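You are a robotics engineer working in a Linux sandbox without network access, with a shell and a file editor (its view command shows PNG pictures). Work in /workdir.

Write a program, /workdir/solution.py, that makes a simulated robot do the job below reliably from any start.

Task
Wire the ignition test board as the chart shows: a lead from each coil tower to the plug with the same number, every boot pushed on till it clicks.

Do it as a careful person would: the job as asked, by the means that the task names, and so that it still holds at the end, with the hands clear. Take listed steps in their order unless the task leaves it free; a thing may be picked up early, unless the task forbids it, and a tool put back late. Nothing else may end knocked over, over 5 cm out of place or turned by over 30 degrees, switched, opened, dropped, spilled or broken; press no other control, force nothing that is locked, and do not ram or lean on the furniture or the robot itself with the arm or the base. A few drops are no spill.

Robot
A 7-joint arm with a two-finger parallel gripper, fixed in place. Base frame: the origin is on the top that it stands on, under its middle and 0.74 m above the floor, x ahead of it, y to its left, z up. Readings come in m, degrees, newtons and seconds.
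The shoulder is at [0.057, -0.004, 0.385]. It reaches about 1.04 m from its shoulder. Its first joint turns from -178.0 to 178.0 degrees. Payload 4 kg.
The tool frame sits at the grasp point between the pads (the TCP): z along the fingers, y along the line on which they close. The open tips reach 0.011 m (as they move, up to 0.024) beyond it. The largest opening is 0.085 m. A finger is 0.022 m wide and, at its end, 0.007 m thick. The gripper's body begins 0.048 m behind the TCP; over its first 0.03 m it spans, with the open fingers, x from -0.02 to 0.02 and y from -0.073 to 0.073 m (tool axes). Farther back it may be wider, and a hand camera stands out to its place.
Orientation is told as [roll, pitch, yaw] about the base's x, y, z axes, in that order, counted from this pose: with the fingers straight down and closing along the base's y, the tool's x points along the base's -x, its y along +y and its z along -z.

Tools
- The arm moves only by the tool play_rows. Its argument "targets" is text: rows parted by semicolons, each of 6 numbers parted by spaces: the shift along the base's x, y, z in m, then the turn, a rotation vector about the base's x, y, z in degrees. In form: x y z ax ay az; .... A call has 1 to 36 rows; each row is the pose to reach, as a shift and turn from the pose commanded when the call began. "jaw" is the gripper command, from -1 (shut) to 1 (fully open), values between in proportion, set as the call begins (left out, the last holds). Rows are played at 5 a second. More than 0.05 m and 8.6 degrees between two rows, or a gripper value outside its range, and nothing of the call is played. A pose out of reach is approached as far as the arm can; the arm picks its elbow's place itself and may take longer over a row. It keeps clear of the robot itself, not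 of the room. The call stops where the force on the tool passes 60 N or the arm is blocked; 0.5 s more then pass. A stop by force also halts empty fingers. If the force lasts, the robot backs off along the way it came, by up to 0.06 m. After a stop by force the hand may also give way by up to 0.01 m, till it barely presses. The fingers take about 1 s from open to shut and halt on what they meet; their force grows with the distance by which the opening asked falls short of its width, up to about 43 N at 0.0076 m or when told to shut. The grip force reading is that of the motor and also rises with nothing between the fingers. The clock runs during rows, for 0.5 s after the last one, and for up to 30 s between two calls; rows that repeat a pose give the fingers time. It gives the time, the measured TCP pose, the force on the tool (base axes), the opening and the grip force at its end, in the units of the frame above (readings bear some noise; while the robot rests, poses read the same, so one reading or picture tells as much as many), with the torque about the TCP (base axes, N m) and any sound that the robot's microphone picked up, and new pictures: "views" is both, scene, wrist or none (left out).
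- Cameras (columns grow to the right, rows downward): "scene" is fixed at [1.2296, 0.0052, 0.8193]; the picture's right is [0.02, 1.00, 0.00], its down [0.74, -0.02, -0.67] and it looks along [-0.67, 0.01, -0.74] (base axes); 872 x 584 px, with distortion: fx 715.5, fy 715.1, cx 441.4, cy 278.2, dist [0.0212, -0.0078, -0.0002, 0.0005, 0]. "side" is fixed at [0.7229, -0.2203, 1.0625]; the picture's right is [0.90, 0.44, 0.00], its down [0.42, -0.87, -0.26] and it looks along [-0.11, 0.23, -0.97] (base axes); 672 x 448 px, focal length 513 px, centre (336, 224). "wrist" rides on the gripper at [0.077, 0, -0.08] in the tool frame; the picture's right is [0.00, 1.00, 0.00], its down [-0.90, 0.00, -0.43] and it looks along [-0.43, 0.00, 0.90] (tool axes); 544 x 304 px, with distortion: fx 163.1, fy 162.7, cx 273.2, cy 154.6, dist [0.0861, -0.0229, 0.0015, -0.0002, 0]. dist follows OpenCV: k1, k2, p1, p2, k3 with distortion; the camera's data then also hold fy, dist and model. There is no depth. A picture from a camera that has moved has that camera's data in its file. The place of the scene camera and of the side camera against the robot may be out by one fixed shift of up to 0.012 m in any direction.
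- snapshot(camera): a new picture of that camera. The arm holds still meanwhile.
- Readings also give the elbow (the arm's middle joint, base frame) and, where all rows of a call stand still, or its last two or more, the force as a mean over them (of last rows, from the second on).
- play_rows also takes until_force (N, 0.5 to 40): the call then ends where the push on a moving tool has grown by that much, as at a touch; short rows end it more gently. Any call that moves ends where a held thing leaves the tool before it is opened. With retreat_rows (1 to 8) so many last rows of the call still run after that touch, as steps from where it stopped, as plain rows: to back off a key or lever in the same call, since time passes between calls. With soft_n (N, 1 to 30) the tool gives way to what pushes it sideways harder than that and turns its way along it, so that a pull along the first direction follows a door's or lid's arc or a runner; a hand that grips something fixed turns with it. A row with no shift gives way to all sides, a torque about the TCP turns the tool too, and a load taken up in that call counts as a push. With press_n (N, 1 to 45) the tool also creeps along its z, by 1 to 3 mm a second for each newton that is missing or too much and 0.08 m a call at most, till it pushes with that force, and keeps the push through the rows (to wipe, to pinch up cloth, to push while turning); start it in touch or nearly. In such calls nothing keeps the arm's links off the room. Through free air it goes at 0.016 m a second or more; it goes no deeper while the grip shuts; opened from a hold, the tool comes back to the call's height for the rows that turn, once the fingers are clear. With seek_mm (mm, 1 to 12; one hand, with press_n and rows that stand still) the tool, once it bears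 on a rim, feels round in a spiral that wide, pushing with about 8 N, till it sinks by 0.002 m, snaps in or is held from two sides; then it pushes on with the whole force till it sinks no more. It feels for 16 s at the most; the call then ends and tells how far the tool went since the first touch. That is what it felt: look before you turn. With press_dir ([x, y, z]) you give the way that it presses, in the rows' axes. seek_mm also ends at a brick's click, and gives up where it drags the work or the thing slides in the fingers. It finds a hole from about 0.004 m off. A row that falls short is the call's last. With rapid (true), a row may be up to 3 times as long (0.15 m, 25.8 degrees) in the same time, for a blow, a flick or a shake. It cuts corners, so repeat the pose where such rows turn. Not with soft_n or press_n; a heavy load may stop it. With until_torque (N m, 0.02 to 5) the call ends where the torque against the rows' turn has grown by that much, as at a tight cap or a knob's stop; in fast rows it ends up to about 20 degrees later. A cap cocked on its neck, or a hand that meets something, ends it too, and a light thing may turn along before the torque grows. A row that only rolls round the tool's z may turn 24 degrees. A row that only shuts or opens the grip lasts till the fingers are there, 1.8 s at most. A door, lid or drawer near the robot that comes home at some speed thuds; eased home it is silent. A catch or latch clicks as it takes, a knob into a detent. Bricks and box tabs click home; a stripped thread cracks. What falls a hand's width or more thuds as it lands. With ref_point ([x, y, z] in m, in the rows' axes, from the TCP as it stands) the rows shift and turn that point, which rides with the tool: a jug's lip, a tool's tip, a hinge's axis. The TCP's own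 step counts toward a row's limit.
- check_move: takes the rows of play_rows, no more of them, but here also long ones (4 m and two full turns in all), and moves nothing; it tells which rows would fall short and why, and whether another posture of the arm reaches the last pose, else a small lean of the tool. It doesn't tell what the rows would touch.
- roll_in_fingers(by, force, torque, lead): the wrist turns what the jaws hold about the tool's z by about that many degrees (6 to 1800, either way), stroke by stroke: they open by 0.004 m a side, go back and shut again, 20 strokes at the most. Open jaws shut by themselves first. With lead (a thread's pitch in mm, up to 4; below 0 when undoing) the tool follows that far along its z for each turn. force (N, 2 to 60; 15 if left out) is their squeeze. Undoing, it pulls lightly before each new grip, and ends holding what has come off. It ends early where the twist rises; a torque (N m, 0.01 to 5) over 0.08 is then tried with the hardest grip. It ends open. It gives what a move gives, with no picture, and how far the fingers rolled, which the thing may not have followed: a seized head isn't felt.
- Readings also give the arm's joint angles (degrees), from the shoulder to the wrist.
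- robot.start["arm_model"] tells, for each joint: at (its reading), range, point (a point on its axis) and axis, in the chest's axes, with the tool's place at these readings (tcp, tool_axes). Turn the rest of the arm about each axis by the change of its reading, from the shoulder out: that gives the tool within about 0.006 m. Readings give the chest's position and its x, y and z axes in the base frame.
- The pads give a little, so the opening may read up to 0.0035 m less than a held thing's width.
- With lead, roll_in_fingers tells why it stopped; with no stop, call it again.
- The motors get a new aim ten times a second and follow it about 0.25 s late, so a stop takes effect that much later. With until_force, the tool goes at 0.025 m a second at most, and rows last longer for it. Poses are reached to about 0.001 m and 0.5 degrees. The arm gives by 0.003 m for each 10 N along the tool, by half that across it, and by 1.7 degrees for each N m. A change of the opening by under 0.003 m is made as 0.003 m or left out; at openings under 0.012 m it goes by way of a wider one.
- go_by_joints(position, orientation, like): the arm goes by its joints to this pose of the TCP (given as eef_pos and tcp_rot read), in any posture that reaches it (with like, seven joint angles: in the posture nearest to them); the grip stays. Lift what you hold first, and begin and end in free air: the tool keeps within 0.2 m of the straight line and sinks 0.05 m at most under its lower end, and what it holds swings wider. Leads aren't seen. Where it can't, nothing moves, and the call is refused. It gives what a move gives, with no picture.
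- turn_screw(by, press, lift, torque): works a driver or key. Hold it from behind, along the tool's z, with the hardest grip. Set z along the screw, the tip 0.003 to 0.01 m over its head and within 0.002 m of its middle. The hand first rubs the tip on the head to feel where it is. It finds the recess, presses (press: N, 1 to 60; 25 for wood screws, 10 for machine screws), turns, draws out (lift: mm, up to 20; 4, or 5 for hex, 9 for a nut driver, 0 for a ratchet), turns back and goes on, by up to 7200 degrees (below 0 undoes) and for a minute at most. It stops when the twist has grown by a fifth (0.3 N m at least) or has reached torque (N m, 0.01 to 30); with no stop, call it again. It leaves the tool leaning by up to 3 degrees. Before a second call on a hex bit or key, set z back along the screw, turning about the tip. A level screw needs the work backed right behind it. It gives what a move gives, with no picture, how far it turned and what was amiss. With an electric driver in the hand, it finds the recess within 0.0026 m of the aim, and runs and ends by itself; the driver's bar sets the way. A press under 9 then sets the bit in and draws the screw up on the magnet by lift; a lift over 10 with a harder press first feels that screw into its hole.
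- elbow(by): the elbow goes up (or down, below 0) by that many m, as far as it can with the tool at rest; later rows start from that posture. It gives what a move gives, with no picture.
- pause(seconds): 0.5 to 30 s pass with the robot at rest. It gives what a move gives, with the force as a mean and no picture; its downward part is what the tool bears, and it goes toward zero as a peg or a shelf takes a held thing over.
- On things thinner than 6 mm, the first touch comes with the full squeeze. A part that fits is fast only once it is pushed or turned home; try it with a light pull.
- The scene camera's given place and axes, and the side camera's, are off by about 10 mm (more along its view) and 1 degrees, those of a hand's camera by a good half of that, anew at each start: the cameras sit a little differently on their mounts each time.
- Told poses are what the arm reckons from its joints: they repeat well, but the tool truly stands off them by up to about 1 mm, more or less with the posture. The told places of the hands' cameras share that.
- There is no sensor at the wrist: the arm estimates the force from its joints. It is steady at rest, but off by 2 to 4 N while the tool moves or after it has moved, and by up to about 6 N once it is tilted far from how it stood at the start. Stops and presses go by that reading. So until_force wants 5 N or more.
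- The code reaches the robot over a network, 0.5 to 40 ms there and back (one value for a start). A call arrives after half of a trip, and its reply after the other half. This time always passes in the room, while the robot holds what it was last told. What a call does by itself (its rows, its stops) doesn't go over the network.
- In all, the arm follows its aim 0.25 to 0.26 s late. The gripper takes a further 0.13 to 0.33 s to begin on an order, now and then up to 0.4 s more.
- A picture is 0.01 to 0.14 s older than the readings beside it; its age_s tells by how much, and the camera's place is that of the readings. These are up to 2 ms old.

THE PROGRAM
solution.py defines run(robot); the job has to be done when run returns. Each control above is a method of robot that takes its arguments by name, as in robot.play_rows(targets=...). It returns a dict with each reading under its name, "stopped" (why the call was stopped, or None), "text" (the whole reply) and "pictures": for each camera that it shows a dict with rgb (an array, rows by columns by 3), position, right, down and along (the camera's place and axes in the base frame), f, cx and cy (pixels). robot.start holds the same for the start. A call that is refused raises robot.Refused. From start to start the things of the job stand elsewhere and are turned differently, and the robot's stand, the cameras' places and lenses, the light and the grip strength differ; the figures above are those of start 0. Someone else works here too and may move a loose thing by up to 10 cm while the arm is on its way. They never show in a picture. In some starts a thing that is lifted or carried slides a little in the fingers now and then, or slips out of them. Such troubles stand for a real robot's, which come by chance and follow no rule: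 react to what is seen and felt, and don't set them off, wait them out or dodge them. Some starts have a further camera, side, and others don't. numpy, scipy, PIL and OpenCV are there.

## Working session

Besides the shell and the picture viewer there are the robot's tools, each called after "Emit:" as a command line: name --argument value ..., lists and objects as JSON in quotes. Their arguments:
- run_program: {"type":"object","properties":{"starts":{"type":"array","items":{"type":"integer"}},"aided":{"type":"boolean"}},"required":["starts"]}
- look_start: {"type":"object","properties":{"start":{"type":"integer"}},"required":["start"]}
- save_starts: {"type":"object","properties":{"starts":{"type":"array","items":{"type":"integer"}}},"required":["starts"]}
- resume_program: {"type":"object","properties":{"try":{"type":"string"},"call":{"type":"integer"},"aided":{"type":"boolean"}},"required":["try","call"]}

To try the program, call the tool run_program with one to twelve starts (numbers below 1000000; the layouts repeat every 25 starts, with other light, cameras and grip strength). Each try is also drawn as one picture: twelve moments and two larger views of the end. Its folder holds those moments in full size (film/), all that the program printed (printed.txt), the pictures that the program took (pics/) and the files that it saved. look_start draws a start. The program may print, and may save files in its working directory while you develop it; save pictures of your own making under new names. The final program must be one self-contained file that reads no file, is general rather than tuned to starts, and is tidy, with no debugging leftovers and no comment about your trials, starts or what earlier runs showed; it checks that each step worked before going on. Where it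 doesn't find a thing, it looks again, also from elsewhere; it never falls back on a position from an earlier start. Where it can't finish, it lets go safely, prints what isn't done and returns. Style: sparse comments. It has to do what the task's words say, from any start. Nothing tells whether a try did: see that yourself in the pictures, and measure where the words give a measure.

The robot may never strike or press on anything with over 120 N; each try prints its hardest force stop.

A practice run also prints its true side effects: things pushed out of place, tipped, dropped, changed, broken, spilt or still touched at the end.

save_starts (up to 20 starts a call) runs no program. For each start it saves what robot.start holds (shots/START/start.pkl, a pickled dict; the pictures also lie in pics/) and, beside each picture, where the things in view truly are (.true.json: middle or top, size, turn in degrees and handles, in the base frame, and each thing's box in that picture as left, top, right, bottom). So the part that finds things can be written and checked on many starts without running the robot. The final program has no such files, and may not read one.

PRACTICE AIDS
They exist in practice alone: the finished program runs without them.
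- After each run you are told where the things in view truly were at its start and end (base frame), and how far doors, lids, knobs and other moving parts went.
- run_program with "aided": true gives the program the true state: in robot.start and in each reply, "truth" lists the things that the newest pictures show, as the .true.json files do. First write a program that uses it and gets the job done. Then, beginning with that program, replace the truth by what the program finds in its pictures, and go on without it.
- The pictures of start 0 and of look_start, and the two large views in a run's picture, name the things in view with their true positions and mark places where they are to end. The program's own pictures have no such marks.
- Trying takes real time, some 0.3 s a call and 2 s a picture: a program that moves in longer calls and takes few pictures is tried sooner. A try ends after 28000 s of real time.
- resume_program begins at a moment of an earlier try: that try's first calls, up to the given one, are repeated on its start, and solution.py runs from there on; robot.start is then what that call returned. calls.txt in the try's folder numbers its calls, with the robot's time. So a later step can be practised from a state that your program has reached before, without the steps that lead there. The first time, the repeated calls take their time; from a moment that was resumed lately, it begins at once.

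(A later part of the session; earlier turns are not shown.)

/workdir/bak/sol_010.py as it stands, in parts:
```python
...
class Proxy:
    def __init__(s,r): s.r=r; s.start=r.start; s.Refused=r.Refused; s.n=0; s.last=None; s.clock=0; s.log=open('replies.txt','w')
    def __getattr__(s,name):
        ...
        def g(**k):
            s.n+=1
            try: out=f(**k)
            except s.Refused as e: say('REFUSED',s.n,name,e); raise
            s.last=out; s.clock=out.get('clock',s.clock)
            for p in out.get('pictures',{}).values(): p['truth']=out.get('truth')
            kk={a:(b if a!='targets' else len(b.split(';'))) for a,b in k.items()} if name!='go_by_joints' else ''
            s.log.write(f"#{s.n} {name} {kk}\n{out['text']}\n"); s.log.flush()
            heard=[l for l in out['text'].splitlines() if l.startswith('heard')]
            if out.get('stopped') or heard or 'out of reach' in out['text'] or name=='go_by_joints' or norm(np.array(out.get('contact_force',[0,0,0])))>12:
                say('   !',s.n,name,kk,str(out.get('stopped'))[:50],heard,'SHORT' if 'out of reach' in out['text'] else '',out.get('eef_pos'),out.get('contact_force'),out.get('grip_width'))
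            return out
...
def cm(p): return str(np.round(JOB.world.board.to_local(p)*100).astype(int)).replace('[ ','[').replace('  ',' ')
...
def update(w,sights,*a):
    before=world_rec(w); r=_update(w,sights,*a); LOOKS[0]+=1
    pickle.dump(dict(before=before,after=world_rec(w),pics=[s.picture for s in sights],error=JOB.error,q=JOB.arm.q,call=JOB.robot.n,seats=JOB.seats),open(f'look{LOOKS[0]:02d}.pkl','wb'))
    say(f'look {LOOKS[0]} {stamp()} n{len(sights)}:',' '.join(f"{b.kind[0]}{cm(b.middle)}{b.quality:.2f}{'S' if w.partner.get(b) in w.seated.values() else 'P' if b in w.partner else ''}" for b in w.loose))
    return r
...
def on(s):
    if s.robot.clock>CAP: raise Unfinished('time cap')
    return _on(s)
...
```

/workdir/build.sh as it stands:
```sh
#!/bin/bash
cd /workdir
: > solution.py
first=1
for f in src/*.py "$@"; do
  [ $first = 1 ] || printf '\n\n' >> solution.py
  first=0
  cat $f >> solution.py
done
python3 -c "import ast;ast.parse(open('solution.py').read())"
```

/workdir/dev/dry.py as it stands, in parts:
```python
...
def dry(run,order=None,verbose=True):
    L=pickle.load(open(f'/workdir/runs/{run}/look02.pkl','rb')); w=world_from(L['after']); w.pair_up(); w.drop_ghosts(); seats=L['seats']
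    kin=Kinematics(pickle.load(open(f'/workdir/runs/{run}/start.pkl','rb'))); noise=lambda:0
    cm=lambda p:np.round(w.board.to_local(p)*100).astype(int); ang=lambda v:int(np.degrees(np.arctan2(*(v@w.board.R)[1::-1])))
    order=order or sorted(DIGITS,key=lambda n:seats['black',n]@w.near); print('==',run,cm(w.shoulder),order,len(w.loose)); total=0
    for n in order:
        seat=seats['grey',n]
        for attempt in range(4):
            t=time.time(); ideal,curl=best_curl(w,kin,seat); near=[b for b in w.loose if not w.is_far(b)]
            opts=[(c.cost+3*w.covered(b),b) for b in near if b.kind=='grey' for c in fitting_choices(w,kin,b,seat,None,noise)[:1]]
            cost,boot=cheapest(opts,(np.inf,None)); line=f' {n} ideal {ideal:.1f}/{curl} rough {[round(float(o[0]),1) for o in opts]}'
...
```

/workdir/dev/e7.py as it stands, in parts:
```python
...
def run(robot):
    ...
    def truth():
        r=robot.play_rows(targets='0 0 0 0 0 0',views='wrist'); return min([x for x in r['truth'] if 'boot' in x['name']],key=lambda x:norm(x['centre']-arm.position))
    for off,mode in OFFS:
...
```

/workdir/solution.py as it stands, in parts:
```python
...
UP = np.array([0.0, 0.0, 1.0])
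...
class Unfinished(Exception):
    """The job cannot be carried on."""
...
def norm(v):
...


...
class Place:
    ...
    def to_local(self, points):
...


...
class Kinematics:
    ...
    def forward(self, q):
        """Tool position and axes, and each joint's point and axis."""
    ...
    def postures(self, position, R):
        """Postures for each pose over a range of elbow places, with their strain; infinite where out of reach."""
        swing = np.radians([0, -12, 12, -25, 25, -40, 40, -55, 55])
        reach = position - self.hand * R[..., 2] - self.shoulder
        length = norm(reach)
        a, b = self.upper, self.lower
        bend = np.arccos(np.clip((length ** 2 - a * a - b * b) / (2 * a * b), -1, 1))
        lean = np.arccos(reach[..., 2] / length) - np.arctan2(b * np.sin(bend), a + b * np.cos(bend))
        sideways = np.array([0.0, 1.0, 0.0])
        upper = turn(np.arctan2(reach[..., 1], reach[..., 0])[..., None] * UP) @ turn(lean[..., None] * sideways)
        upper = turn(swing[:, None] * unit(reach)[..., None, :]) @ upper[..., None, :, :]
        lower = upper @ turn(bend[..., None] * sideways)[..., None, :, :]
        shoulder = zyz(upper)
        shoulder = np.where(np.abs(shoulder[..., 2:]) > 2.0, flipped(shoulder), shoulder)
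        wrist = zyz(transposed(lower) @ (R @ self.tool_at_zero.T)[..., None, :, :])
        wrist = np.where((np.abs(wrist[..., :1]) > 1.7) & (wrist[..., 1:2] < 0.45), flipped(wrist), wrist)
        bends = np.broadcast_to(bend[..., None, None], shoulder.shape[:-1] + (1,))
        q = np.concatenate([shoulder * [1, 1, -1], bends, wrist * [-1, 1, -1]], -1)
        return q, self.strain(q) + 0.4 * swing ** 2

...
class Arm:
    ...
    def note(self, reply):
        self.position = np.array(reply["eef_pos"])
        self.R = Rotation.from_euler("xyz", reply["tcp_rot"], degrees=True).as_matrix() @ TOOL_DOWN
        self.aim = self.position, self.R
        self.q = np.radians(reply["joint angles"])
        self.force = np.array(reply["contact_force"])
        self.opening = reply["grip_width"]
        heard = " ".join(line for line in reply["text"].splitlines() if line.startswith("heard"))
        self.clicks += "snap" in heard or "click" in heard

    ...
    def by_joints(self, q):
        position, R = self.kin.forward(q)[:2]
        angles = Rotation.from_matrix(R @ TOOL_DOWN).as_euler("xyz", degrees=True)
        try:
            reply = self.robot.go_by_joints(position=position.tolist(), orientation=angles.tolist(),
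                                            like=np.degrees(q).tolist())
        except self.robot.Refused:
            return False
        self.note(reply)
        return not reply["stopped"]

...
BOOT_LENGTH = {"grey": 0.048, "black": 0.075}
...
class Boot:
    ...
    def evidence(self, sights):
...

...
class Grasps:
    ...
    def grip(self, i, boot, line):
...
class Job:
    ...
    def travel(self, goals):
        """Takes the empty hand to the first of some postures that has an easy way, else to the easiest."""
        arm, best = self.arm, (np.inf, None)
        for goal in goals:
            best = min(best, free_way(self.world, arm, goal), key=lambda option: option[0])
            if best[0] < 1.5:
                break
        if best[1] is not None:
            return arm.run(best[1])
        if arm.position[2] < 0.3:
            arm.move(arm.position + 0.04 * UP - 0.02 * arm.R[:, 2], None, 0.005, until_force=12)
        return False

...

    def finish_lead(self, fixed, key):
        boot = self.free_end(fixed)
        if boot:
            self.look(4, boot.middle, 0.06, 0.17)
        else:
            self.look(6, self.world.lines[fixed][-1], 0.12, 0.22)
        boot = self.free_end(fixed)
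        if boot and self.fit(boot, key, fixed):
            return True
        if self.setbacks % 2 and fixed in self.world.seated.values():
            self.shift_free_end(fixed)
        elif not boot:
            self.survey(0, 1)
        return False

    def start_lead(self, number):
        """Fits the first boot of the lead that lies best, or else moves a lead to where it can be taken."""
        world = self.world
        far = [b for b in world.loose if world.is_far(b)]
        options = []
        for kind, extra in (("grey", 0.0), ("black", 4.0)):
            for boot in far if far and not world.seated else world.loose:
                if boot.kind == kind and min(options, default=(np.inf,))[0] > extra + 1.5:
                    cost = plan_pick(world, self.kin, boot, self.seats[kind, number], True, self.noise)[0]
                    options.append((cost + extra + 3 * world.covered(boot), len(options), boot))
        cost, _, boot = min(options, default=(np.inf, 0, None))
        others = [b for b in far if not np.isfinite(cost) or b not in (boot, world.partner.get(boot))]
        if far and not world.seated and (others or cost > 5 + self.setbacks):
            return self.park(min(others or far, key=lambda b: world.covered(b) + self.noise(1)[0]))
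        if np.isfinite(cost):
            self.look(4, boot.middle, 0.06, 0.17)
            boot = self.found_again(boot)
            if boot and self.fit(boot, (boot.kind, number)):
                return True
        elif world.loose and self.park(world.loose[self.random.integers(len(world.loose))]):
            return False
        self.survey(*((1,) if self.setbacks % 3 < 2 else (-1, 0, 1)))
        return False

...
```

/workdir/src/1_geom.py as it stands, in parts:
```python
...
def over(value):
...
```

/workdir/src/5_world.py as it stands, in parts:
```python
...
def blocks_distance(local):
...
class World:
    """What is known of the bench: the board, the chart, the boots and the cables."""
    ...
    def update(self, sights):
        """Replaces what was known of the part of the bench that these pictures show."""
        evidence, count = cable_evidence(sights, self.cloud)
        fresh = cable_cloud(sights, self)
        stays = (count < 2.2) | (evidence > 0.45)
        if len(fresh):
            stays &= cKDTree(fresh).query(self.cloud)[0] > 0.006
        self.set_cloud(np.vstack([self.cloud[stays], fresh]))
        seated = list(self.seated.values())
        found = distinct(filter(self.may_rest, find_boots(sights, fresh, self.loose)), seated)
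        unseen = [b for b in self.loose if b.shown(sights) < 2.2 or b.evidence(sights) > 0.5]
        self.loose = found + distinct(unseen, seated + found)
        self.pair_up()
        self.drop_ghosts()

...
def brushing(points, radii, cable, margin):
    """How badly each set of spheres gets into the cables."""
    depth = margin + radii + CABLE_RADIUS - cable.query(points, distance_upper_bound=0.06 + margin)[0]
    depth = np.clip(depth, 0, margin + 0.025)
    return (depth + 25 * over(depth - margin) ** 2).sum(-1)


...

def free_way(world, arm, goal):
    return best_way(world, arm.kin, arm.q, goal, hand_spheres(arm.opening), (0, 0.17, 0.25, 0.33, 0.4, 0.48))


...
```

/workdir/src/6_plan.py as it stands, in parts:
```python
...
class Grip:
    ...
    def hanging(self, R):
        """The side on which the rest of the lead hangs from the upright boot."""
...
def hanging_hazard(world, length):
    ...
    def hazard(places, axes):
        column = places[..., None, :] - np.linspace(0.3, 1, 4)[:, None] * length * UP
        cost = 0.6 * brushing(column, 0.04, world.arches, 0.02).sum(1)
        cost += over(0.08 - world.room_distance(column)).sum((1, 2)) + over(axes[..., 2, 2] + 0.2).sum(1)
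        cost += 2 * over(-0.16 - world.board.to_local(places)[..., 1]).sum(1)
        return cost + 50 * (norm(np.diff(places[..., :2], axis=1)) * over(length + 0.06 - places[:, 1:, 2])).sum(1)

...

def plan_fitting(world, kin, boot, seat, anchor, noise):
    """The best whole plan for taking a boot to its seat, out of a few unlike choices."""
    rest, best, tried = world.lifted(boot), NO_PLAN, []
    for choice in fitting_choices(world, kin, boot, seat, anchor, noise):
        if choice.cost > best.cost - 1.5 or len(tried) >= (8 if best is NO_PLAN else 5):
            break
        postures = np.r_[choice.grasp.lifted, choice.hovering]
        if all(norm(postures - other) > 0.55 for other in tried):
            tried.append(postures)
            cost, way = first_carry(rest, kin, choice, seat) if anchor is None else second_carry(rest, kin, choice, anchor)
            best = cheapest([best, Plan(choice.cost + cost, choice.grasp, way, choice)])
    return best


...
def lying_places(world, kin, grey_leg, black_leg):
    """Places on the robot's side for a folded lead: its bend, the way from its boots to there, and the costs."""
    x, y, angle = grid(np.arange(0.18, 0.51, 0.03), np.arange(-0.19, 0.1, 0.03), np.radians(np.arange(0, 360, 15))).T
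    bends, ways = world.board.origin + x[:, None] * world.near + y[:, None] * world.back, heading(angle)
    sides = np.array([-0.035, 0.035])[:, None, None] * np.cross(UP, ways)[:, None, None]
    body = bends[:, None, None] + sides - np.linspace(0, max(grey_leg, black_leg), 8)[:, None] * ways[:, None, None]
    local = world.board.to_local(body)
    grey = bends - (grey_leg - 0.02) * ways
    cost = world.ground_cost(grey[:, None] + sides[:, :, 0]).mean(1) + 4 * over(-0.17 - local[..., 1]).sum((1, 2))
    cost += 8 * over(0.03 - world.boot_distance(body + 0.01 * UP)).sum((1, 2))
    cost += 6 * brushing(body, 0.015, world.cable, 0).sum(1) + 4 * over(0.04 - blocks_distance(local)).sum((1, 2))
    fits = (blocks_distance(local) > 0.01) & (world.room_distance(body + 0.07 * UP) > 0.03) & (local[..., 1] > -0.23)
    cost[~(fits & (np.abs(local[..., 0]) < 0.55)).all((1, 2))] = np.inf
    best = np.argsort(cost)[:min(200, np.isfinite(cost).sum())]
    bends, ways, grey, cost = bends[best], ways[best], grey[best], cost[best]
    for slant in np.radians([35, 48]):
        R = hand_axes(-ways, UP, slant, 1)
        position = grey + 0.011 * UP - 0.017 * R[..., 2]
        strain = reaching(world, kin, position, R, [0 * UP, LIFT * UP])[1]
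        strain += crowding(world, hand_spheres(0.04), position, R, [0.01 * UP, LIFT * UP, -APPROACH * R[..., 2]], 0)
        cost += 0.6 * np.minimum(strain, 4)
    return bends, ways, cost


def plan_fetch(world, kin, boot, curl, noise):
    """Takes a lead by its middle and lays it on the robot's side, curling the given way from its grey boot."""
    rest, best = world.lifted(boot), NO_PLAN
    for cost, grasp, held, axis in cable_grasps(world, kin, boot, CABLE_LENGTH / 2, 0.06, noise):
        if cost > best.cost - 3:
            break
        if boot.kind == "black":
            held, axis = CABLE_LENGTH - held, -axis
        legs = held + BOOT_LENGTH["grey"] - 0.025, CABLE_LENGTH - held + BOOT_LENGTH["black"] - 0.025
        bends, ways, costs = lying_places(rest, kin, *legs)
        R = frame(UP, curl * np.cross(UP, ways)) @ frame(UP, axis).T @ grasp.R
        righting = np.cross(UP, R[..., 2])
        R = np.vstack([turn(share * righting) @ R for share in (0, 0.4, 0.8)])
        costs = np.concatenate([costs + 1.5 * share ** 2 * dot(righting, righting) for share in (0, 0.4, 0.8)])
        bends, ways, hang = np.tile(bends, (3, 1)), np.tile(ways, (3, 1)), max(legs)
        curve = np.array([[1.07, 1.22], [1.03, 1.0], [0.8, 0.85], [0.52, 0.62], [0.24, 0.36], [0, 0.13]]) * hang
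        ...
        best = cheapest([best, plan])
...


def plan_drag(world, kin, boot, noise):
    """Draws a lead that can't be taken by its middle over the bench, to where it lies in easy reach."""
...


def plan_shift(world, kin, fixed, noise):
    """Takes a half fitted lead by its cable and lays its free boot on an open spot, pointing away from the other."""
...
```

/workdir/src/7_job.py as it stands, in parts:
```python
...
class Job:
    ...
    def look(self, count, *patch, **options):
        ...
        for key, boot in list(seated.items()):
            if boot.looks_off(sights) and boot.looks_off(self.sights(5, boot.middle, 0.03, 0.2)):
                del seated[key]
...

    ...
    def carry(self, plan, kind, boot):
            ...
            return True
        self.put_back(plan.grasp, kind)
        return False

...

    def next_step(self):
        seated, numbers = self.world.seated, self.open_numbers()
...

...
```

```bash
cd /workdir && python3 - <<'E'
s=open('src/6_plan.py').read()
s=s.replace('''        column = places[..., None, :] - np.linspace(0.3, 1, 4)[:, None] * length * UP
        cost = 0.6 * brushing(column, 0.04, world.arches, 0.02).sum(1)
''','''        column = places[..., None, :] - np.linspace(0.3, 1, 5)[:, None] * length * UP
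        cost = 3 * brushing(column, 0.045, world.arches, 0.02).sum(1)
        cost += 3 * over(0.04 - blocks_distance(world.board.to_local(column[..., -1, :]) - 0.03 * UP)).sum(1)
''')
s=s.replace("4 * over(-0.17 - local[..., 1]).sum((1, 2))","5 * over(-0.13 - local[..., 1]).sum((1, 2))").replace("(local[..., 1] > -0.23)","(local[..., 1] > -0.21)")
open('src/6_plan.py','w').write(s)
s=open('src/5_world.py').read()
s=s.replace("distance_upper_bound=0.06 + margin","distance_upper_bound=np.max(radii) + 0.01 + margin")
open('src/5_world.py','w').write(s)
E
cat > dev/hooks.py <<'E'
import pickle, time, sys, traceback
np.set_printoptions(precision=2,suppress=True,linewidth=200)
LOG=open('log.txt','w'); CAP=1500
def say(*a): print(*a,file=LOG,flush=True)
class Proxy:
    def __init__(s,r): s.r=r; s.start=r.start; s.Refused=r.Refused; s.n=0; s.last=None; s.clock=0; s.log=open('replies.txt','w'); s.joints=0
    def __getattr__(s,name):
        f=getattr(s.r,name)
        def g(**k):
            s.n+=1; s.joints+=name=='go_by_joints'
            try: out=f(**k)
            except s.Refused as e: say('REFUSED',s.n,name,str(e)[:150]); raise
            s.last=out; s.clock=out.get('clock',s.clock)
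            for p in out.get('pictures',{}).values(): p['truth']=out.get('truth')
            kk={a:(b if a!='targets' else len(b.split(';'))) for a,b in k.items()} if name!='go_by_joints' else ''
            s.log.write(f"#{s.n} {name} {kk}\n{out['text']}\n"); s.log.flush()
            heard=[l[7:] for l in out['text'].splitlines() if l.startswith('heard')]
            short=[l[l.find('(row')+5:][:45] for l in out['text'].splitlines() if 'out of reach' in l]
            F=np.array(out.get('contact_force',[0,0,0]))
            if 'seek_mm' in k and heard==['snap']: return out
            if out.get('stopped') or heard or short or norm(F)>12:
                say(f'   ! #{s.n}',name[:4],'seek' if 'seek_mm' in k else f"uf{k['until_force']}" if 'until_force' in k else '',str(out.get('stopped') or '').replace('stopped in ','').replace('the force on the tool','F')[:48],*heard,*short,cm(np.array(out['eef_pos'])),F.round().astype(int),out.get('grip_width'))
            return out
        return g
T0=time.time(); LOOKS=[0]
def boot_rec(b): return (b.kind,b.mouth,b.axis,b.quality)
def world_rec(w):
    return dict(board=w.board.pose,shoulder=w.shoulder,chart=w.chart and w.chart.pose,loose=[boot_rec(b) for b in w.loose],seated={k:boot_rec(b) for k,b in w.seated.items()},cloud=w.cloud.copy())
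def cm(p): return '['+' '.join(str(int(x)) for x in np.round((JOB.world.board.to_local(p) if JOB.world else p)*100))+']'
def ang(v): return int(np.degrees(np.arctan2(*(v@JOB.world.board.R)[1::-1])))
def stamp(): return f'#{PROXY.n} t{PROXY.clock:.0f}'
_update=World.update
def update(w,sights,*a):
    before=world_rec(w); r=_update(w,sights,*a); LOOKS[0]+=1
    pickle.dump(dict(before=before,after=world_rec(w),pics=[s.picture for s in sights],error=JOB.error,q=JOB.arm.q,call=PROXY.n,seats=JOB.seats),open(f'look{LOOKS[0]:02d}.pkl','wb'))
    say(f' L{LOOKS[0]} {stamp()} n{len(sights)}:',' '.join(f"{b.kind[0]}{cm(b.middle)}{b.quality*10:.0f}{'S' if w.partner.get(b) in w.seated.values() else 'P' if b in w.partner else ''}" for b in w.loose))
    return r
World.update=update
_init=Job.__init__
def init(s,robot):
    global JOB,PROXY; JOB=s; s.world=None; PROXY=Proxy(robot); pickle.dump(robot.start,open('start.pkl','wb')); _init(s,PROXY)
Job.__init__=init
def wrap(owner,name,before=None,after=None):
    f=getattr(owner,name) if owner else globals()[name]
    def g(*a,**k):
        if before: before(*a)
        r=f(*a,**k)
        if after: after(r,*a)
        return r
    if owner: setattr(owner,name,g)
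    else: globals()[name]=g
def spy(tag,grip=None,**extra):
    arm=JOB.arm; r=PROXY.play_rows(targets='0 0 0 0 0 0',views='both'); T=[x for x in r.get('truth') or [] if 'boot' in x['name']]
    rec=dict(tag=tag,p=arm.position,R=arm.R,w=arm.opening,pics=r['pictures'],truth=r.get('truth'),error=JOB.error,board=JOB.world.board.pose,call=PROXY.n,**extra)
    if grip and T:
        rec['grip']=(grip.kind,grip.mouth,grip.axis,grip.bend)
        mid=arm.position+arm.R@(grip.mouth-BOOT_LENGTH[grip.kind]/2*grip.axis); t=min(T,key=lambda x:norm(x['centre']-mid))
        a=arm.R@grip.axis; y=arm.R[:,1]; n=np.cross(y,a); n*=np.sign(n@arm.R[:,2]); d=(t['centre']-mid)*1e3
        say(f"   spy #{PROXY.n} in hand {d@a:.0f} {d@y:.0f} {d@n:.0f} tilt {t['tilt']}")
    pickle.dump(rec,open(f'spy{PROXY.n:04d}.pkl','wb'))
def cap(s):
    if PROXY.clock>CAP: raise Unfinished('time cap')
def planned(name):
    def after(p,w,kin,b,*a):
        line=f'  {name} {b.kind[0]}{cm(b.middle)} {p.cost:.1f}'
        if p.grasp:
            P,R=kin.forward(p.way)[:2]; line+=f' at {cm(p.grasp.position)}'
            if p.choice:
                c=p.choice; line+=f' ({c.cost:.1f}) h{ang(-R[-1][:,2])} dip{np.degrees(np.arcsin(-R[-1][2,2])):.0f}'
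                line+=f' s{ang(c.grip.hanging(R[-1]))} spot{cm(c.spot)}' if c.spot is not None else f' mid{cm(P[24])}'
            else: line+=f' mid{cm(P[24])} to{cm(P[-1])} way{ang(P[-1]-P[-4])}'
        say(line)
    wrap(None,name,None,after)
for n in ('plan_fitting','plan_fetch','plan_drag','plan_shift'): planned(n)
wrap(Job,'next_step',cap)
wrap(Job,'start_lead',lambda s,n:say(f'START {n} {stamp()} sb{s.setbacks} mv{s.moves}'))
wrap(Job,'finish_lead',lambda s,f,k:say(f'FINISH {k[0]} {k[1]} {stamp()} sb{s.setbacks} mv{s.moves}'))
wrap(Job,'take',None,lambda r,s,*a:r or say(f'  take FAILED {stamp()} w{s.arm.opening}'))
wrap(Job,'put_back',lambda s,*a:(say(f'  put_back {stamp()} w{s.arm.opening} at {cm(s.arm.position)}'),spy('put_back')))
wrap(Job,'push_on',lambda s,g,*a:spy('hover',g),lambda r,s,g,*a:r or (say(f'  push FAILED {stamp()}'),spy('failed',g)))
wrap(Job,'carry',None,lambda r,s,p,kind,b:r and kind=='cable' and spy('laid'))
wrap(Arm,'run',None,lambda r,s,way,*a:r or say(f'  run FAILED {stamp()} {cm(s.kin.forward(way[0])[0])}->{cm(s.kin.forward(way[-1])[0])} w{s.opening}'))
wrap(Boot,'looks_off',None,lambda r,b,s:r and say(f'  looks off {b.kind}{cm(b.middle)} {b.evidence(s):.2f} {stamp()}'))
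wrap(None,'free_way',None,lambda r,w,arm,g:r[0]>4 and np.isfinite(r[0]) and say(f'  way cost {r[0]:.1f} {cm(arm.position)}->{cm(arm.kin.forward(g)[0])} {stamp()}'))
_main=run
def run(robot):
    try: _main(robot)
    except Exception: say(traceback.format_exc()); print(traceback.format_exc()[-300:])
    say('END',stamp(),f'real {time.time()-T0:.0f} cpu {time.process_time():.0f} joints {PROXY.joints}',' '.join(f'{k[0]}{n}' for k,n in sorted(JOB.world.seated)))
E
cat > dev/show.sh <<'E'
#!/bin/bash
# show.sh RUN [first last]: log between two call numbers
awk -v a=${2:-0} -v b=${3:-99999} '{ if (match($0,/#[0-9]+/)) n=substr($0,RSTART+1,RLENGTH-1)+0; if (n>=a && n<=b) print }' /workdir/runs/$1/log.txt | sed -E 's/  +/ /g; s/plan_//' | cut -c1-${W:-150}
E
python3 dev/dry.py 010_start12 | cut -c1-170; ./build.sh dev/hooks.py; python3 -c "import ast;ast.parse(open('solution.py').read())"
```

```text
== 010_start12 [46 15 38] [1, 2, 3, 4] 8
 1 ideal 0.3/-1 rough [0.7, 1.1] plan 1.1 (0.7) h -117 dip 52 s -12 spot -15 [28 -4] 1s | 2nd 0.5 (0.3) h -57 dip 45 mid [ 6 -8 17] 1s
 2 ideal 0.3/1 rough [1.2] plan 1.8 (1.2) h -81 dip 45 s 23 spot 4 [27  0] 1s | 2nd 0.4 (0.3) h -57 dip 45 mid [ 9 -7 17] 1s
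 3 ideal 0.2/1 rough [] fetch 3.1 from [-30 -15   3] z [-0.4 -0.  -0.9] mid [ 23 -13  57] to [ 18 -10   4] 179 [ 0.   0.3 -1. ] 1s
 3 ideal 0.2/1 rough [1.0] plan 1.5 (1.0) h 122 dip 52 s 17 spot 14 [20  9] 1s | 2nd 0.6 (0.4) h -45 dip 35 mid [  9 -12  17] 1s
 4 ideal 1.2/-1 rough [] fetch 3.8 from [-31 -16   3] z [-0.6  0.1 -0.8] mid [  8 -17  56] to [ 18 -16   4] -150 [-0.2  0.4 -0.9] 1s
 4 ideal 1.2/-1 rough [1.9] plan 2.6 (1.9) h -57 dip 52 s 47 spot 14 [26  3] 1s | 2nd 0.4 (0.2) h -57 dip 25 mid [16 -6 17] 1s
 total 8.8
```

Emit:
run_program --starts '[0,1,2,3,5,12]' --aided true

```text
start 0: the program ran to its end; ended at 1010 s after 577 calls; force stops 0; side effects: none; picture: runs/015_start0/film.png
truly, at the start (base frame, m): ignition lead middle [0.303, -0.158, 0.005]; long plug boot middle [0.155, -0.14, 0.009], turned 74.0 degrees; short coil boot middle [0.185, -0.086, 0.011], turned 74.0 degrees; ignition lead middle [0.5, -0.133, 0.005]; long plug boot middle [0.352, -0.119, 0.009], turned 77.0 degrees; short coil boot middle [0.379, -0.063, 0.011], turned 77.0 degrees; ignition lead middle [0.738, 0.195, 0.005]; long plug boot middle [0.612, 0.28, 0.009], turned 41.0 degrees; short coil boot middle [0.666, 0.31, 0.011], turned 42.0 degrees; ignition lead middle [0.869, 0.303, 0.005]; long plug boot middle [0.73, 0.363, 0.009], turned 55.0 degrees; short coil boot middle [0.776, 0.405, 0.011], turned 55.0 degrees
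truly, at the end (base frame, m): ignition lead middle [0.588, 0.135, 0.212]; long plug boot middle [0.648, 0.137, 0.084], turned -30.0 degrees; short coil boot middle [0.532, 0.147, 0.084], turned -3.0 degrees; ignition lead middle [0.52, 0.099, 0.208]; long plug boot middle [0.599, 0.087, 0.084], turned 43.0 degrees; short coil boot middle [0.449, 0.145, 0.084], turned -11.0 degrees; ignition lead middle [0.506, 0.087, 0.211]; long plug boot middle [0.549, 0.038, 0.084], turned -21.0 degrees; short coil boot middle [0.489, 0.105, 0.084], turned 7.0 degrees; ignition lead middle [0.491, 0.095, 0.215]; long plug boot middle [0.5, -0.012, 0.084], turned -16.0 degrees; short coil boot middle [0.491, 0.188, 0.084], turned -14.0 degrees; wiring chart middle [0.401, 0.355, 0.133], turned 33.0 degrees
All four leads are on and have clicked.

start 1: the program ran to its end; ended at 1038 s after 616 calls; force stops 0; side effects: none; picture: runs/015_start1/film.png
truly, at the start (base frame, m): ignition lead middle [0.808, -0.329, 0.005]; long plug boot middle [0.742, -0.464, 0.009], turned 143.0 degrees; short coil boot middle [0.707, -0.421, 0.011], turned 144.0 degrees; ignition lead middle [0.781, -0.294, 0.01]; long plug boot middle [0.635, -0.341, 0.01], turned 99.0 degrees; short coil boot middle [0.644, -0.265, 0.011], turned 89.0 degrees; ignition lead middle [0.336, 0.088, 0.007]; long plug boot middle [0.235, -0.027, 0.009], turned 129.0 degrees; short coil boot middle [0.22, 0.024, 0.012], turned 133.0 degrees; ignition lead middle [0.284, 0.143, 0.007]; long plug boot middle [0.156, 0.06, 0.009], turned 112.0 degrees; short coil boot middle [0.15, 0.121, 0.011], turned 112.0 degrees; wiring chart middle [0.268, -0.316, 0.133], turned 137.0 degrees
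truly, at the end (base frame, m): ignition lead middle [0.411, -0.071, 0.214]; long plug boot middle [0.429, 0.012, 0.084], turned 21.0 degrees; short coil boot middle [0.419, -0.105, 0.084], turned 12.0 degrees; ignition lead middle [0.447, -0.118, 0.219]; long plug boot middle [0.479, -0.038, 0.084], turned -30.0 degrees; short coil boot middle [0.421, -0.188, 0.084], turned -3.0 degrees; ignition lead middle [0.467, -0.14, 0.199]; long plug boot middle [0.577, -0.137, 0.084], turned 17.0 degrees; short coil boot middle [0.378, -0.145, 0.084], turned -79.0 degrees; ignition lead middle [0.464, -0.115, 0.214]; long plug boot middle [0.528, -0.087, 0.084], turned -7.0 degrees; short coil boot middle [0.461, -0.147, 0.084], turned -55.0 degrees
All four leads are on and have clicked.

start 2: the program ran to its end; ended at 1611 s after 930 calls; force stops 0; side effects: none; picture: runs/015_start2/film.png
truly, at the start (base frame, m): ignition lead middle [0.884, -0.269, 0.005]; long plug boot middle [0.795, -0.39, 0.009], turned 132.0 degrees; short coil boot middle [0.765, -0.337, 0.011], turned 132.0 degrees; ignition lead middle [0.746, -0.153, 0.005]; long plug boot middle [0.707, -0.296, 0.009], turned 157.0 degrees; short coil boot middle [0.657, -0.26, 0.011], turned 157.0 degrees; ignition lead middle [0.421, 0.092, 0.005]; long plug boot middle [0.327, -0.026, 0.009], turned 130.0 degrees; short coil boot middle [0.299, 0.028, 0.011], turned 130.0 degrees; ignition lead middle [0.23, 0.069, 0.005]; long plug boot middle [0.21, -0.08, 0.009], turned 161.0 degrees; short coil boot middle [0.158, -0.048, 0.011], turned 161.0 degrees
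truly, at the end (base frame, m): ignition lead middle [0.331, -0.005, 0.009]; long plug boot middle [0.225, -0.119, 0.009], turned 126.0 degrees; short coil boot middle [0.2, -0.041, 0.011], turned 121.0 degrees; ignition lead middle [0.498, -0.148, 0.217]; long plug boot middle [0.514, -0.072, 0.084], turned -79.0 degrees; short coil boot middle [0.456, -0.223, 0.084], turned -1.0 degrees; ignition lead middle [0.532, -0.183, 0.196]; long plug boot middle [0.613, -0.172, 0.084], turned -139.0 degrees; short coil boot middle [0.414, -0.18, 0.084], turned -100.0 degrees; ignition lead middle [0.551, -0.185, 0.212]; long plug boot middle [0.564, -0.123, 0.084], turned -97.0 degrees; short coil boot middle [0.496, -0.183, 0.084], turned -1.0 degrees; wiring chart middle [0.379, -0.448, 0.133], turned 141.0 degrees
Not done: time cap.

start 3: the program ran to its end; ended at 936 s after 538 calls; force stops 0; side effects: none; picture: runs/015_start3/film.png
truly, at the start (base frame, m): ignition lead middle [0.29, -0.216, 0.007]; long plug boot middle [0.155, -0.152, 0.009], turned 54.0 degrees; short coil boot middle [0.191, -0.122, 0.011], turned 58.0 degrees; ignition lead middle [0.371, -0.181, 0.007]; long plug boot middle [0.265, -0.075, 0.009], turned 35.0 degrees; short coil boot middle [0.321, -0.052, 0.011], turned 33.0 degrees; ignition lead middle [0.723, 0.142, 0.005]; long plug boot middle [0.597, 0.224, 0.009], turned 45.0 degrees; short coil boot middle [0.648, 0.257, 0.011], turned 45.0 degrees; ignition lead middle [0.776, 0.351, 0.005]; long plug boot middle [0.671, 0.46, 0.009], turned 33.0 degrees; short coil boot middle [0.729, 0.481, 0.011], turned 33.0 degrees; wiring chart middle [0.269, 0.283, 0.133], turned 48.0 degrees
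truly, at the end (base frame, m): ignition lead middle [0.458, 0.127, 0.204]; long plug boot middle [0.528, 0.087, 0.084], turned -74.0 degrees; short coil boot middle [0.378, 0.145, 0.084], turned -3.0 degrees; ignition lead middle [0.522, 0.145, 0.211]; long plug boot middle [0.578, 0.136, 0.084], turned 66.0 degrees; short coil boot middle [0.461, 0.147, 0.084], turned -16.0 degrees; ignition lead middle [0.49, 0.079, 0.21]; long plug boot middle [0.479, 0.037, 0.084], turned 115.0 degrees; short coil boot middle [0.419, 0.105, 0.084], turned 23.0 degrees; ignition lead middle [0.431, 0.083, 0.215]; long plug boot middle [0.429, -0.012, 0.084], turned 31.0 degrees; short coil boot middle [0.421, 0.187, 0.084], turned 1.0 degrees; wiring chart middle [0.269, 0.283, 0.133], turned 48.0 degrees
All four leads are on and have clicked.

start 5: the program ran to its end; ended at 989 s after 573 calls; force stops 0; side effects: none; picture: runs/015_start5/film.png
truly, at the start (base frame, m): ignition lead middle [0.37, -0.11, 0.005]; long plug boot middle [0.225, -0.067, 0.009], turned 62.0 degrees; short coil boot middle [0.265, -0.021, 0.011], turned 62.0 degrees; ignition lead middle [0.357, 0.082, 0.005]; long plug boot middle [0.208, 0.058, 0.009], turned 88.0 degrees; short coil boot middle [0.224, 0.117, 0.011], turned 88.0 degrees; ignition lead middle [0.478, 0.573, 0.005]; long plug boot middle [0.327, 0.581, 0.009], turned 75.0 degrees; short coil boot middle [0.355, 0.636, 0.011], turned 75.0 degrees; ignition lead middle [0.361, 0.61, 0.009]; long plug boot middle [0.216, 0.575, 0.009], turned 91.0 degrees; short coil boot middle [0.228, 0.635, 0.011], turned 91.0 degrees
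truly, at the end (base frame, m): ignition lead middle [0.291, 0.351, 0.211]; long plug boot middle [0.362, 0.385, 0.084], turned 54.0 degrees; short coil boot middle [0.215, 0.32, 0.084], turned 90.0 degrees; ignition lead middle [0.324, 0.403, 0.21]; long plug boot middle [0.362, 0.455, 0.084], turned 57.0 degrees; short coil boot middle [0.272, 0.38, 0.084], turned 48.0 degrees; ignition lead middle [0.283, 0.317, 0.213]; long plug boot middle [0.362, 0.245, 0.084], turned 31.0 degrees; short coil boot middle [0.215, 0.38, 0.084], turned 36.0 degrees; ignition lead middle [0.306, 0.318, 0.218]; long plug boot middle [0.362, 0.315, 0.084], turned 72.0 degrees; short coil boot middle [0.273, 0.32, 0.084], turned 92.0 degrees; wiring chart middle [0.018, 0.43, 0.133], turned 103.0 degrees
All four leads are on and have clicked.

start 12: the program ran to its end; ended at 917 s after 521 calls; force stops 0; side effects: none; picture: runs/015_start12/film.png
truly, at the start (base frame, m): ignition lead middle [0.779, -0.401, 0.01]; long plug boot middle [0.78, -0.538, 0.013], turned 13.0 degrees; short coil boot middle [0.752, -0.534, 0.011], turned -19.0 degrees; ignition lead middle [0.749, -0.375, 0.009]; long plug boot middle [0.616, -0.443, 0.01], turned 105.0 degrees; short coil boot middle [0.611, -0.385, 0.012], turned 107.0 degrees; ignition lead middle [0.392, 0.047, 0.005]; long plug boot middle [0.339, -0.095, 0.009], turned 148.0 degrees; short coil boot middle [0.295, -0.052, 0.011], turned 148.0 degrees; ignition lead middle [0.297, 0.189, 0.005]; long plug boot middle [0.239, 0.05, 0.009], turned 146.0 degrees; short coil boot middle [0.197, 0.095, 0.011], turned 146.0 degrees
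truly, at the end (base frame, m): ignition lead middle [0.493, -0.148, 0.213]; long plug boot middle [0.5, -0.059, 0.084], turned 16.0 degrees; short coil boot middle [0.489, -0.175, 0.084], turned -2.0 degrees; ignition lead middle [0.515, -0.19, 0.219]; long plug boot middle [0.549, -0.108, 0.084], turned -7.0 degrees; short coil boot middle [0.491, -0.258, 0.084], turned -15.0 degrees; ignition lead middle [0.542, -0.209, 0.207]; long plug boot middle [0.648, -0.207, 0.084], turned -31.0 degrees; short coil boot middle [0.449, -0.216, 0.084], turned -61.0 degrees; ignition lead middle [0.535, -0.184, 0.214]; long plug boot middle [0.599, -0.158, 0.084], turned -29.0 degrees; short coil boot middle [0.532, -0.217, 0.085], turned -39.0 degrees; wiring chart middle [0.236, -0.298, 0.133], turned 125.0 degrees
All four leads are on and have clicked.
```

```bash
cd /workdir && cp -r src bak/src_015; W=135 dev/show.sh 015_start2
```

```text
 L1 #40 t53 n6: b[20 -2 1]11P b[25 10 1]10P g[31 11 1]9P g[26 -4 1]8P
START 1 #40 t53 sb0 mv0
 L2 #48 t62 n4: b[24 10 1]11P b[20 -2 1]11P g[26 -4 1]8P g[31 11 1]9P
 fitting g[26 -4 1] 1.8 at [26 -5 3] (1.1) h-128 dip45 s-23 spot[27 -8 0]
 spy #66 in hand 2 -0 3 tilt 5
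 ! #69 play seek row 3: it sank and bears again, or is held from [2 1 10] [-1 1 0] 0.0224
 ! #70 play uf36 row 7: F changed by as much as was asked; the co [2 1 10] [-4 1 0] 0.0224
 ! #74 play seek row 3: it sank and bears again, or is held from [3 3 10] [-2 0 1] 0.0224
 ! #75 play uf36 row 7: F changed by as much as was asked; the co [3 3 10] [-2 1 1] 0.0224
 ! #79 play seek row 3: it sank and bears again, or is held from [2 1 10] [-2 0 -1] 0.0224
 ! #80 play uf36 row 7: F changed by as much as was asked; the co [2 1 10] [-3 0 1] 0.0224
 push FAILED #81 t141
 spy #82 in hand 1 0 3 tilt 8
 put_back #86 t152 w0.0224 at [26 -5 10]
 ! #88 play uf10 row 13: F changed by as much as was asked; the c [26 -5 4] [-1 -1 -2] 0.0224
 L3 #110 t188 n6: b[24 10 1]10P g[30 12 1]8P g[26 -4 3]8P b[27 -5 1]7P
 L4 #123 t209 n6: g[-20 -9 1]8 b[-26 -10 1]7 b[24 10 1]10P g[30 12 1]8P g[26 -4 3]8P b[27 -5 1]7P
START 1 #123 t209 sb1 mv0
 L5 #131 t222 n4: b[24 10 1]10P g[26 -4 3]8P g[31 11 1]8P b[27 -5 1]7P g[-20 -9 1]8 b[-26 -10 1]7
 fitting g[26 -4 3] 1.4 at [25 -5 4] (0.8) h-128 dip52 s-35 spot[24 -12 0]
 spy #149 in hand 1 0 2 tilt 1
 L6 #171 t296 n6: b[17 -10 3]9S b[25 10 1]9 g[31 11 1]8 g[-20 -9 1]8 b[-26 -10 1]7
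FINISH black 1 #171 t296 sb0 mv0
 L7 #179 t306 n4: b[16 -10 3]11S b[25 10 1]9P g[31 11 1]8P g[-20 -9 1]8 b[-26 -10 1]7
 fitting b[16 -10 3] 0.4 at [16 -11 5] (0.3) h-56 dip35 mid[3 -12 17]
 spy #192 in hand 0 0 -1 tilt 0
 L8 #212 t362 n6: g[-20 -9 1]7 b[25 10 1]9P g[31 11 1]8P b[-26 -10 1]7
START 2 #212 t362 sb0 mv0
 L9 #224 t381 n5: b[24 11 1]10P g[30 11 1]8P g[-20 -9 1]7 b[-26 -10 1]7
 fetch g[30 11 1] 3.6 at [36 -11 3] mid[43 -13 36] to[21 -7 4] way165
 L10 #254 t436 n6: b[39 -23 1]9P g[42 -18 1]8P g[-20 -9 1]7 b[-26 -10 1]7
START 2 #254 t436 sb0 mv1
 L11 #263 t448 n4: b[39 -23 1]10P g[42 -18 1]8P g[-20 -9 1]7 b[-26 -10 1]7
 fitting g[42 -18 1] 2.3 at [41 -17 2] (1.3) h135 dip45 s29 spot[18 12 0]
 spy #276 in hand 1 0 1 tilt 2
 ! #279 play seek row 3: it sank and bears again, or is held from [-4 -2 10] [3 2 1] 0.0224
 ! #280 play uf36 row 7: F changed by as much as was asked; the co [-4 -2 10] [0 2 2] 0.0224
 ! #284 play seek row 3: it sank and bears again, or is held from [-4 -2 10] [0 2 0] 0.0224
 ! #285 play uf36 row 7: F changed by as much as was asked; the co [-4 -2 10] [0 2 1] 0.0224
 ! #289 play seek row 3: it sank and bears again, or is held from [-4 -2 10] [0 0 2] 0.0224
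 ! #290 play uf36 row 7: F changed by as much as was asked; the co [-4 -2 10] [-1 2 0] 0.0224
 push FAILED #291 t517
 spy #292 in hand 2 -0 1 tilt 6
 put_back #296 t531 w0.0224 at [41 -17 9]
 L12 #317 t562 n6: g[42 -18 1]8P b[11 -19 1]8P g[-20 -9 1]7 b[-26 -10 1]7
 L13 #332 t584 n6: b[11 -19 1]9P g[42 -18 1]8P g[-20 -9 1]7 b[-26 -10 1]7
START 2 #332 t584 sb1 mv1
 L14 #341 t596 n4: g[42 -18 1]8P b[11 -19 1]9P g[-20 -9 1]7 b[-26 -10 1]7
 fitting g[42 -18 1] 2.5 at [41 -17 3] (1.5) h135 dip52 s29 spot[18 12 0]
 spy #358 in hand 4 1 0 tilt 3
 L15 #378 t667 n6: g[-20 -9 1]7 b[-26 -10 1]7
FINISH black 2 #378 t667 sb0 mv0
 L16 #395 t694 n6: b[-26 -10 1]11P b[-39 -10 1]10 g[-20 -9 1]8P g[-33 -11 2]8
 L17 #411 t719 n6: b[-26 -10 1]11 b[-39 -10 1]10 g[-20 -9 1]8 g[-33 -11 2]8
 L18 #423 t736 n6: b[-26 -10 1]11 b[-39 -10 1]10 g[-20 -9 1]8 g[-33 -11 2]8
FINISH black 2 #423 t736 sb1 mv0
 L19 #440 t761 n6: b[-26 -10 1]10P b[-3 -16 3]9S g[-20 -9 1]8P b[-39 -10 1]10 g[-33 -11 2]8
 fitting b[-3 -16 3] 0.8 at [-3 -17 6] (0.3) h-44 dip35 mid[9 -15 22]
 spy #451 in hand -1 -0 -3 tilt 3
 L20 #475 t822 n6: b[-39 -10 1]10 b[-26 -10 1]10P g[-20 -9 1]8P g[-33 -11 2]8
START 3 #475 t822 sb0 mv0
 L21 #497 t864 n6: b[-39 -10 1]10P b[-26 -10 1]10P g[-20 -9 1]8P g[-33 -12 1]7P
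 L22 #515 t900 n5: b[-26 -10 1]10P g[-33 -11 1]8P g[-20 -9 1]8P b[-39 -10 1]10P
 fetch g[-20 -9 1] 5.2 at [-14 -31 3] mid[10 -4 46] to[18 -19 4] way-104
 L23 #548 t958 n6: g[20 3 1]8 b[-39 -10 1]10P g[-33 -11 1]8P
START 3 #548 t958 sb0 mv1
 L24 #556 t968 n4: b[18 5 1]10P g[20 3 1]8P b[-39 -10 1]10P g[-33 -11 1]8P
 fitting g[20 3 1] inf
 L25 #566 t982 n5: b[18 5 1]8P g[20 3 1]8P b[-39 -10 1]10P g[-33 -11 1]8P
 fetch g[20 3 1] 3.6 at [20 -19 3] mid[37 -14 36] to[18 -10 4] way-179
 L26 #601 t1045 n6: b[41 -16 1]10P g[40 -5 1]8P b[-39 -10 1]10P g[-33 -11 1]8P
START 3 #601 t1045 sb0 mv2
 L27 #610 t1056 n4: b[41 -17 1]11P g[40 -4 1]8P b[-39 -10 1]10P g[-33 -11 1]8P
 fitting g[40 -4 1] 2.1 at [39 -4 3] (1.0) h135 dip45 s29 spot[19 13 0]
 spy #628 in hand 2 -0 2 tilt 1
 L28 #650 t1126 n6: g[-3 0 15]8 g[-3 1 18]7 b[-39 -10 1]10P g[-33 -11 1]8P
FINISH black 3 #650 t1126 sb0 mv0
 L29 #663 t1144 n6: b[12 6 3]10S b[-39 -10 1]10P g[-33 -11 1]8P g[-3 0 15]8 g[-3 1 18]7
 fitting b[12 6 3] 1.2 at [13 5 5] (0.9) h-32 dip52 mid[13 -8 27]
 spy #676 in hand -1 0 -1 tilt 0
 L30 #698 t1210 n6: b[-39 -10 1]10P g[-33 -11 1]8P
START 4 #698 t1210 sb0 mv0
 L31 #715 t1244 n6: b[-39 -10 1]10P g[-33 -12 1]7P
 L32 #731 t1271 n5: b[-39 -10 1]10P g[-33 -12 1]7P
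 fetch g[-33 -12 1] 6.5 at [-34 -34 2] mid[7 -19 45] to[18 -13 4] way-164
 L33 #771 t1345 n6: b[41 -5 1]11P g[36 -2 1]8P
START 4 #771 t1345 sb0 mv1
 L34 #780 t1358 n4: b[41 -5 1]10P g[36 -2 1]8P
 fitting g[36 -2 1] inf
 L35 #792 t1373 n5: b[41 -4 1]10P g[36 -2 1]7P
 fetch g[36 -2 1] 3.3 at [19 -14 3] mid[36 -13 39] to[18 -13 4] way-179
 L36 #820 t1421 n6: b[42 -17 1]10
START 4 #820 t1421 sb0 mv2
 L37 #832 t1437 n5: b[42 -17 1]10P g[35 -25 1]8P
 fetch b[42 -17 1] 4.9 at [21 -7 3] mid[35 -11 37] to[18 -7 4] way165
 L38 #865 t1494 n6: b[40 -5 1]11P g[42 -14 1]8P
START 4 #865 t1494 sb0 mv3
 L39 #873 t1506 n4: b[40 -5 1]11P g[42 -14 1]7P
 fitting g[42 -14 1] inf
 L40 #888 t1528 n5: b[41 -5 1]10P g[42 -14 1]8P
 fetch g[42 -14 1] 3.5 at [19 -12 3] mid[20 4 38] to[21 -13 4] way-89
 L41 #930 t1610 n6: g[28 8 1]8
END #930 t1610 real 1390 cpu 140 joints 113 b1 b2 b3 g1 g2 g3
```

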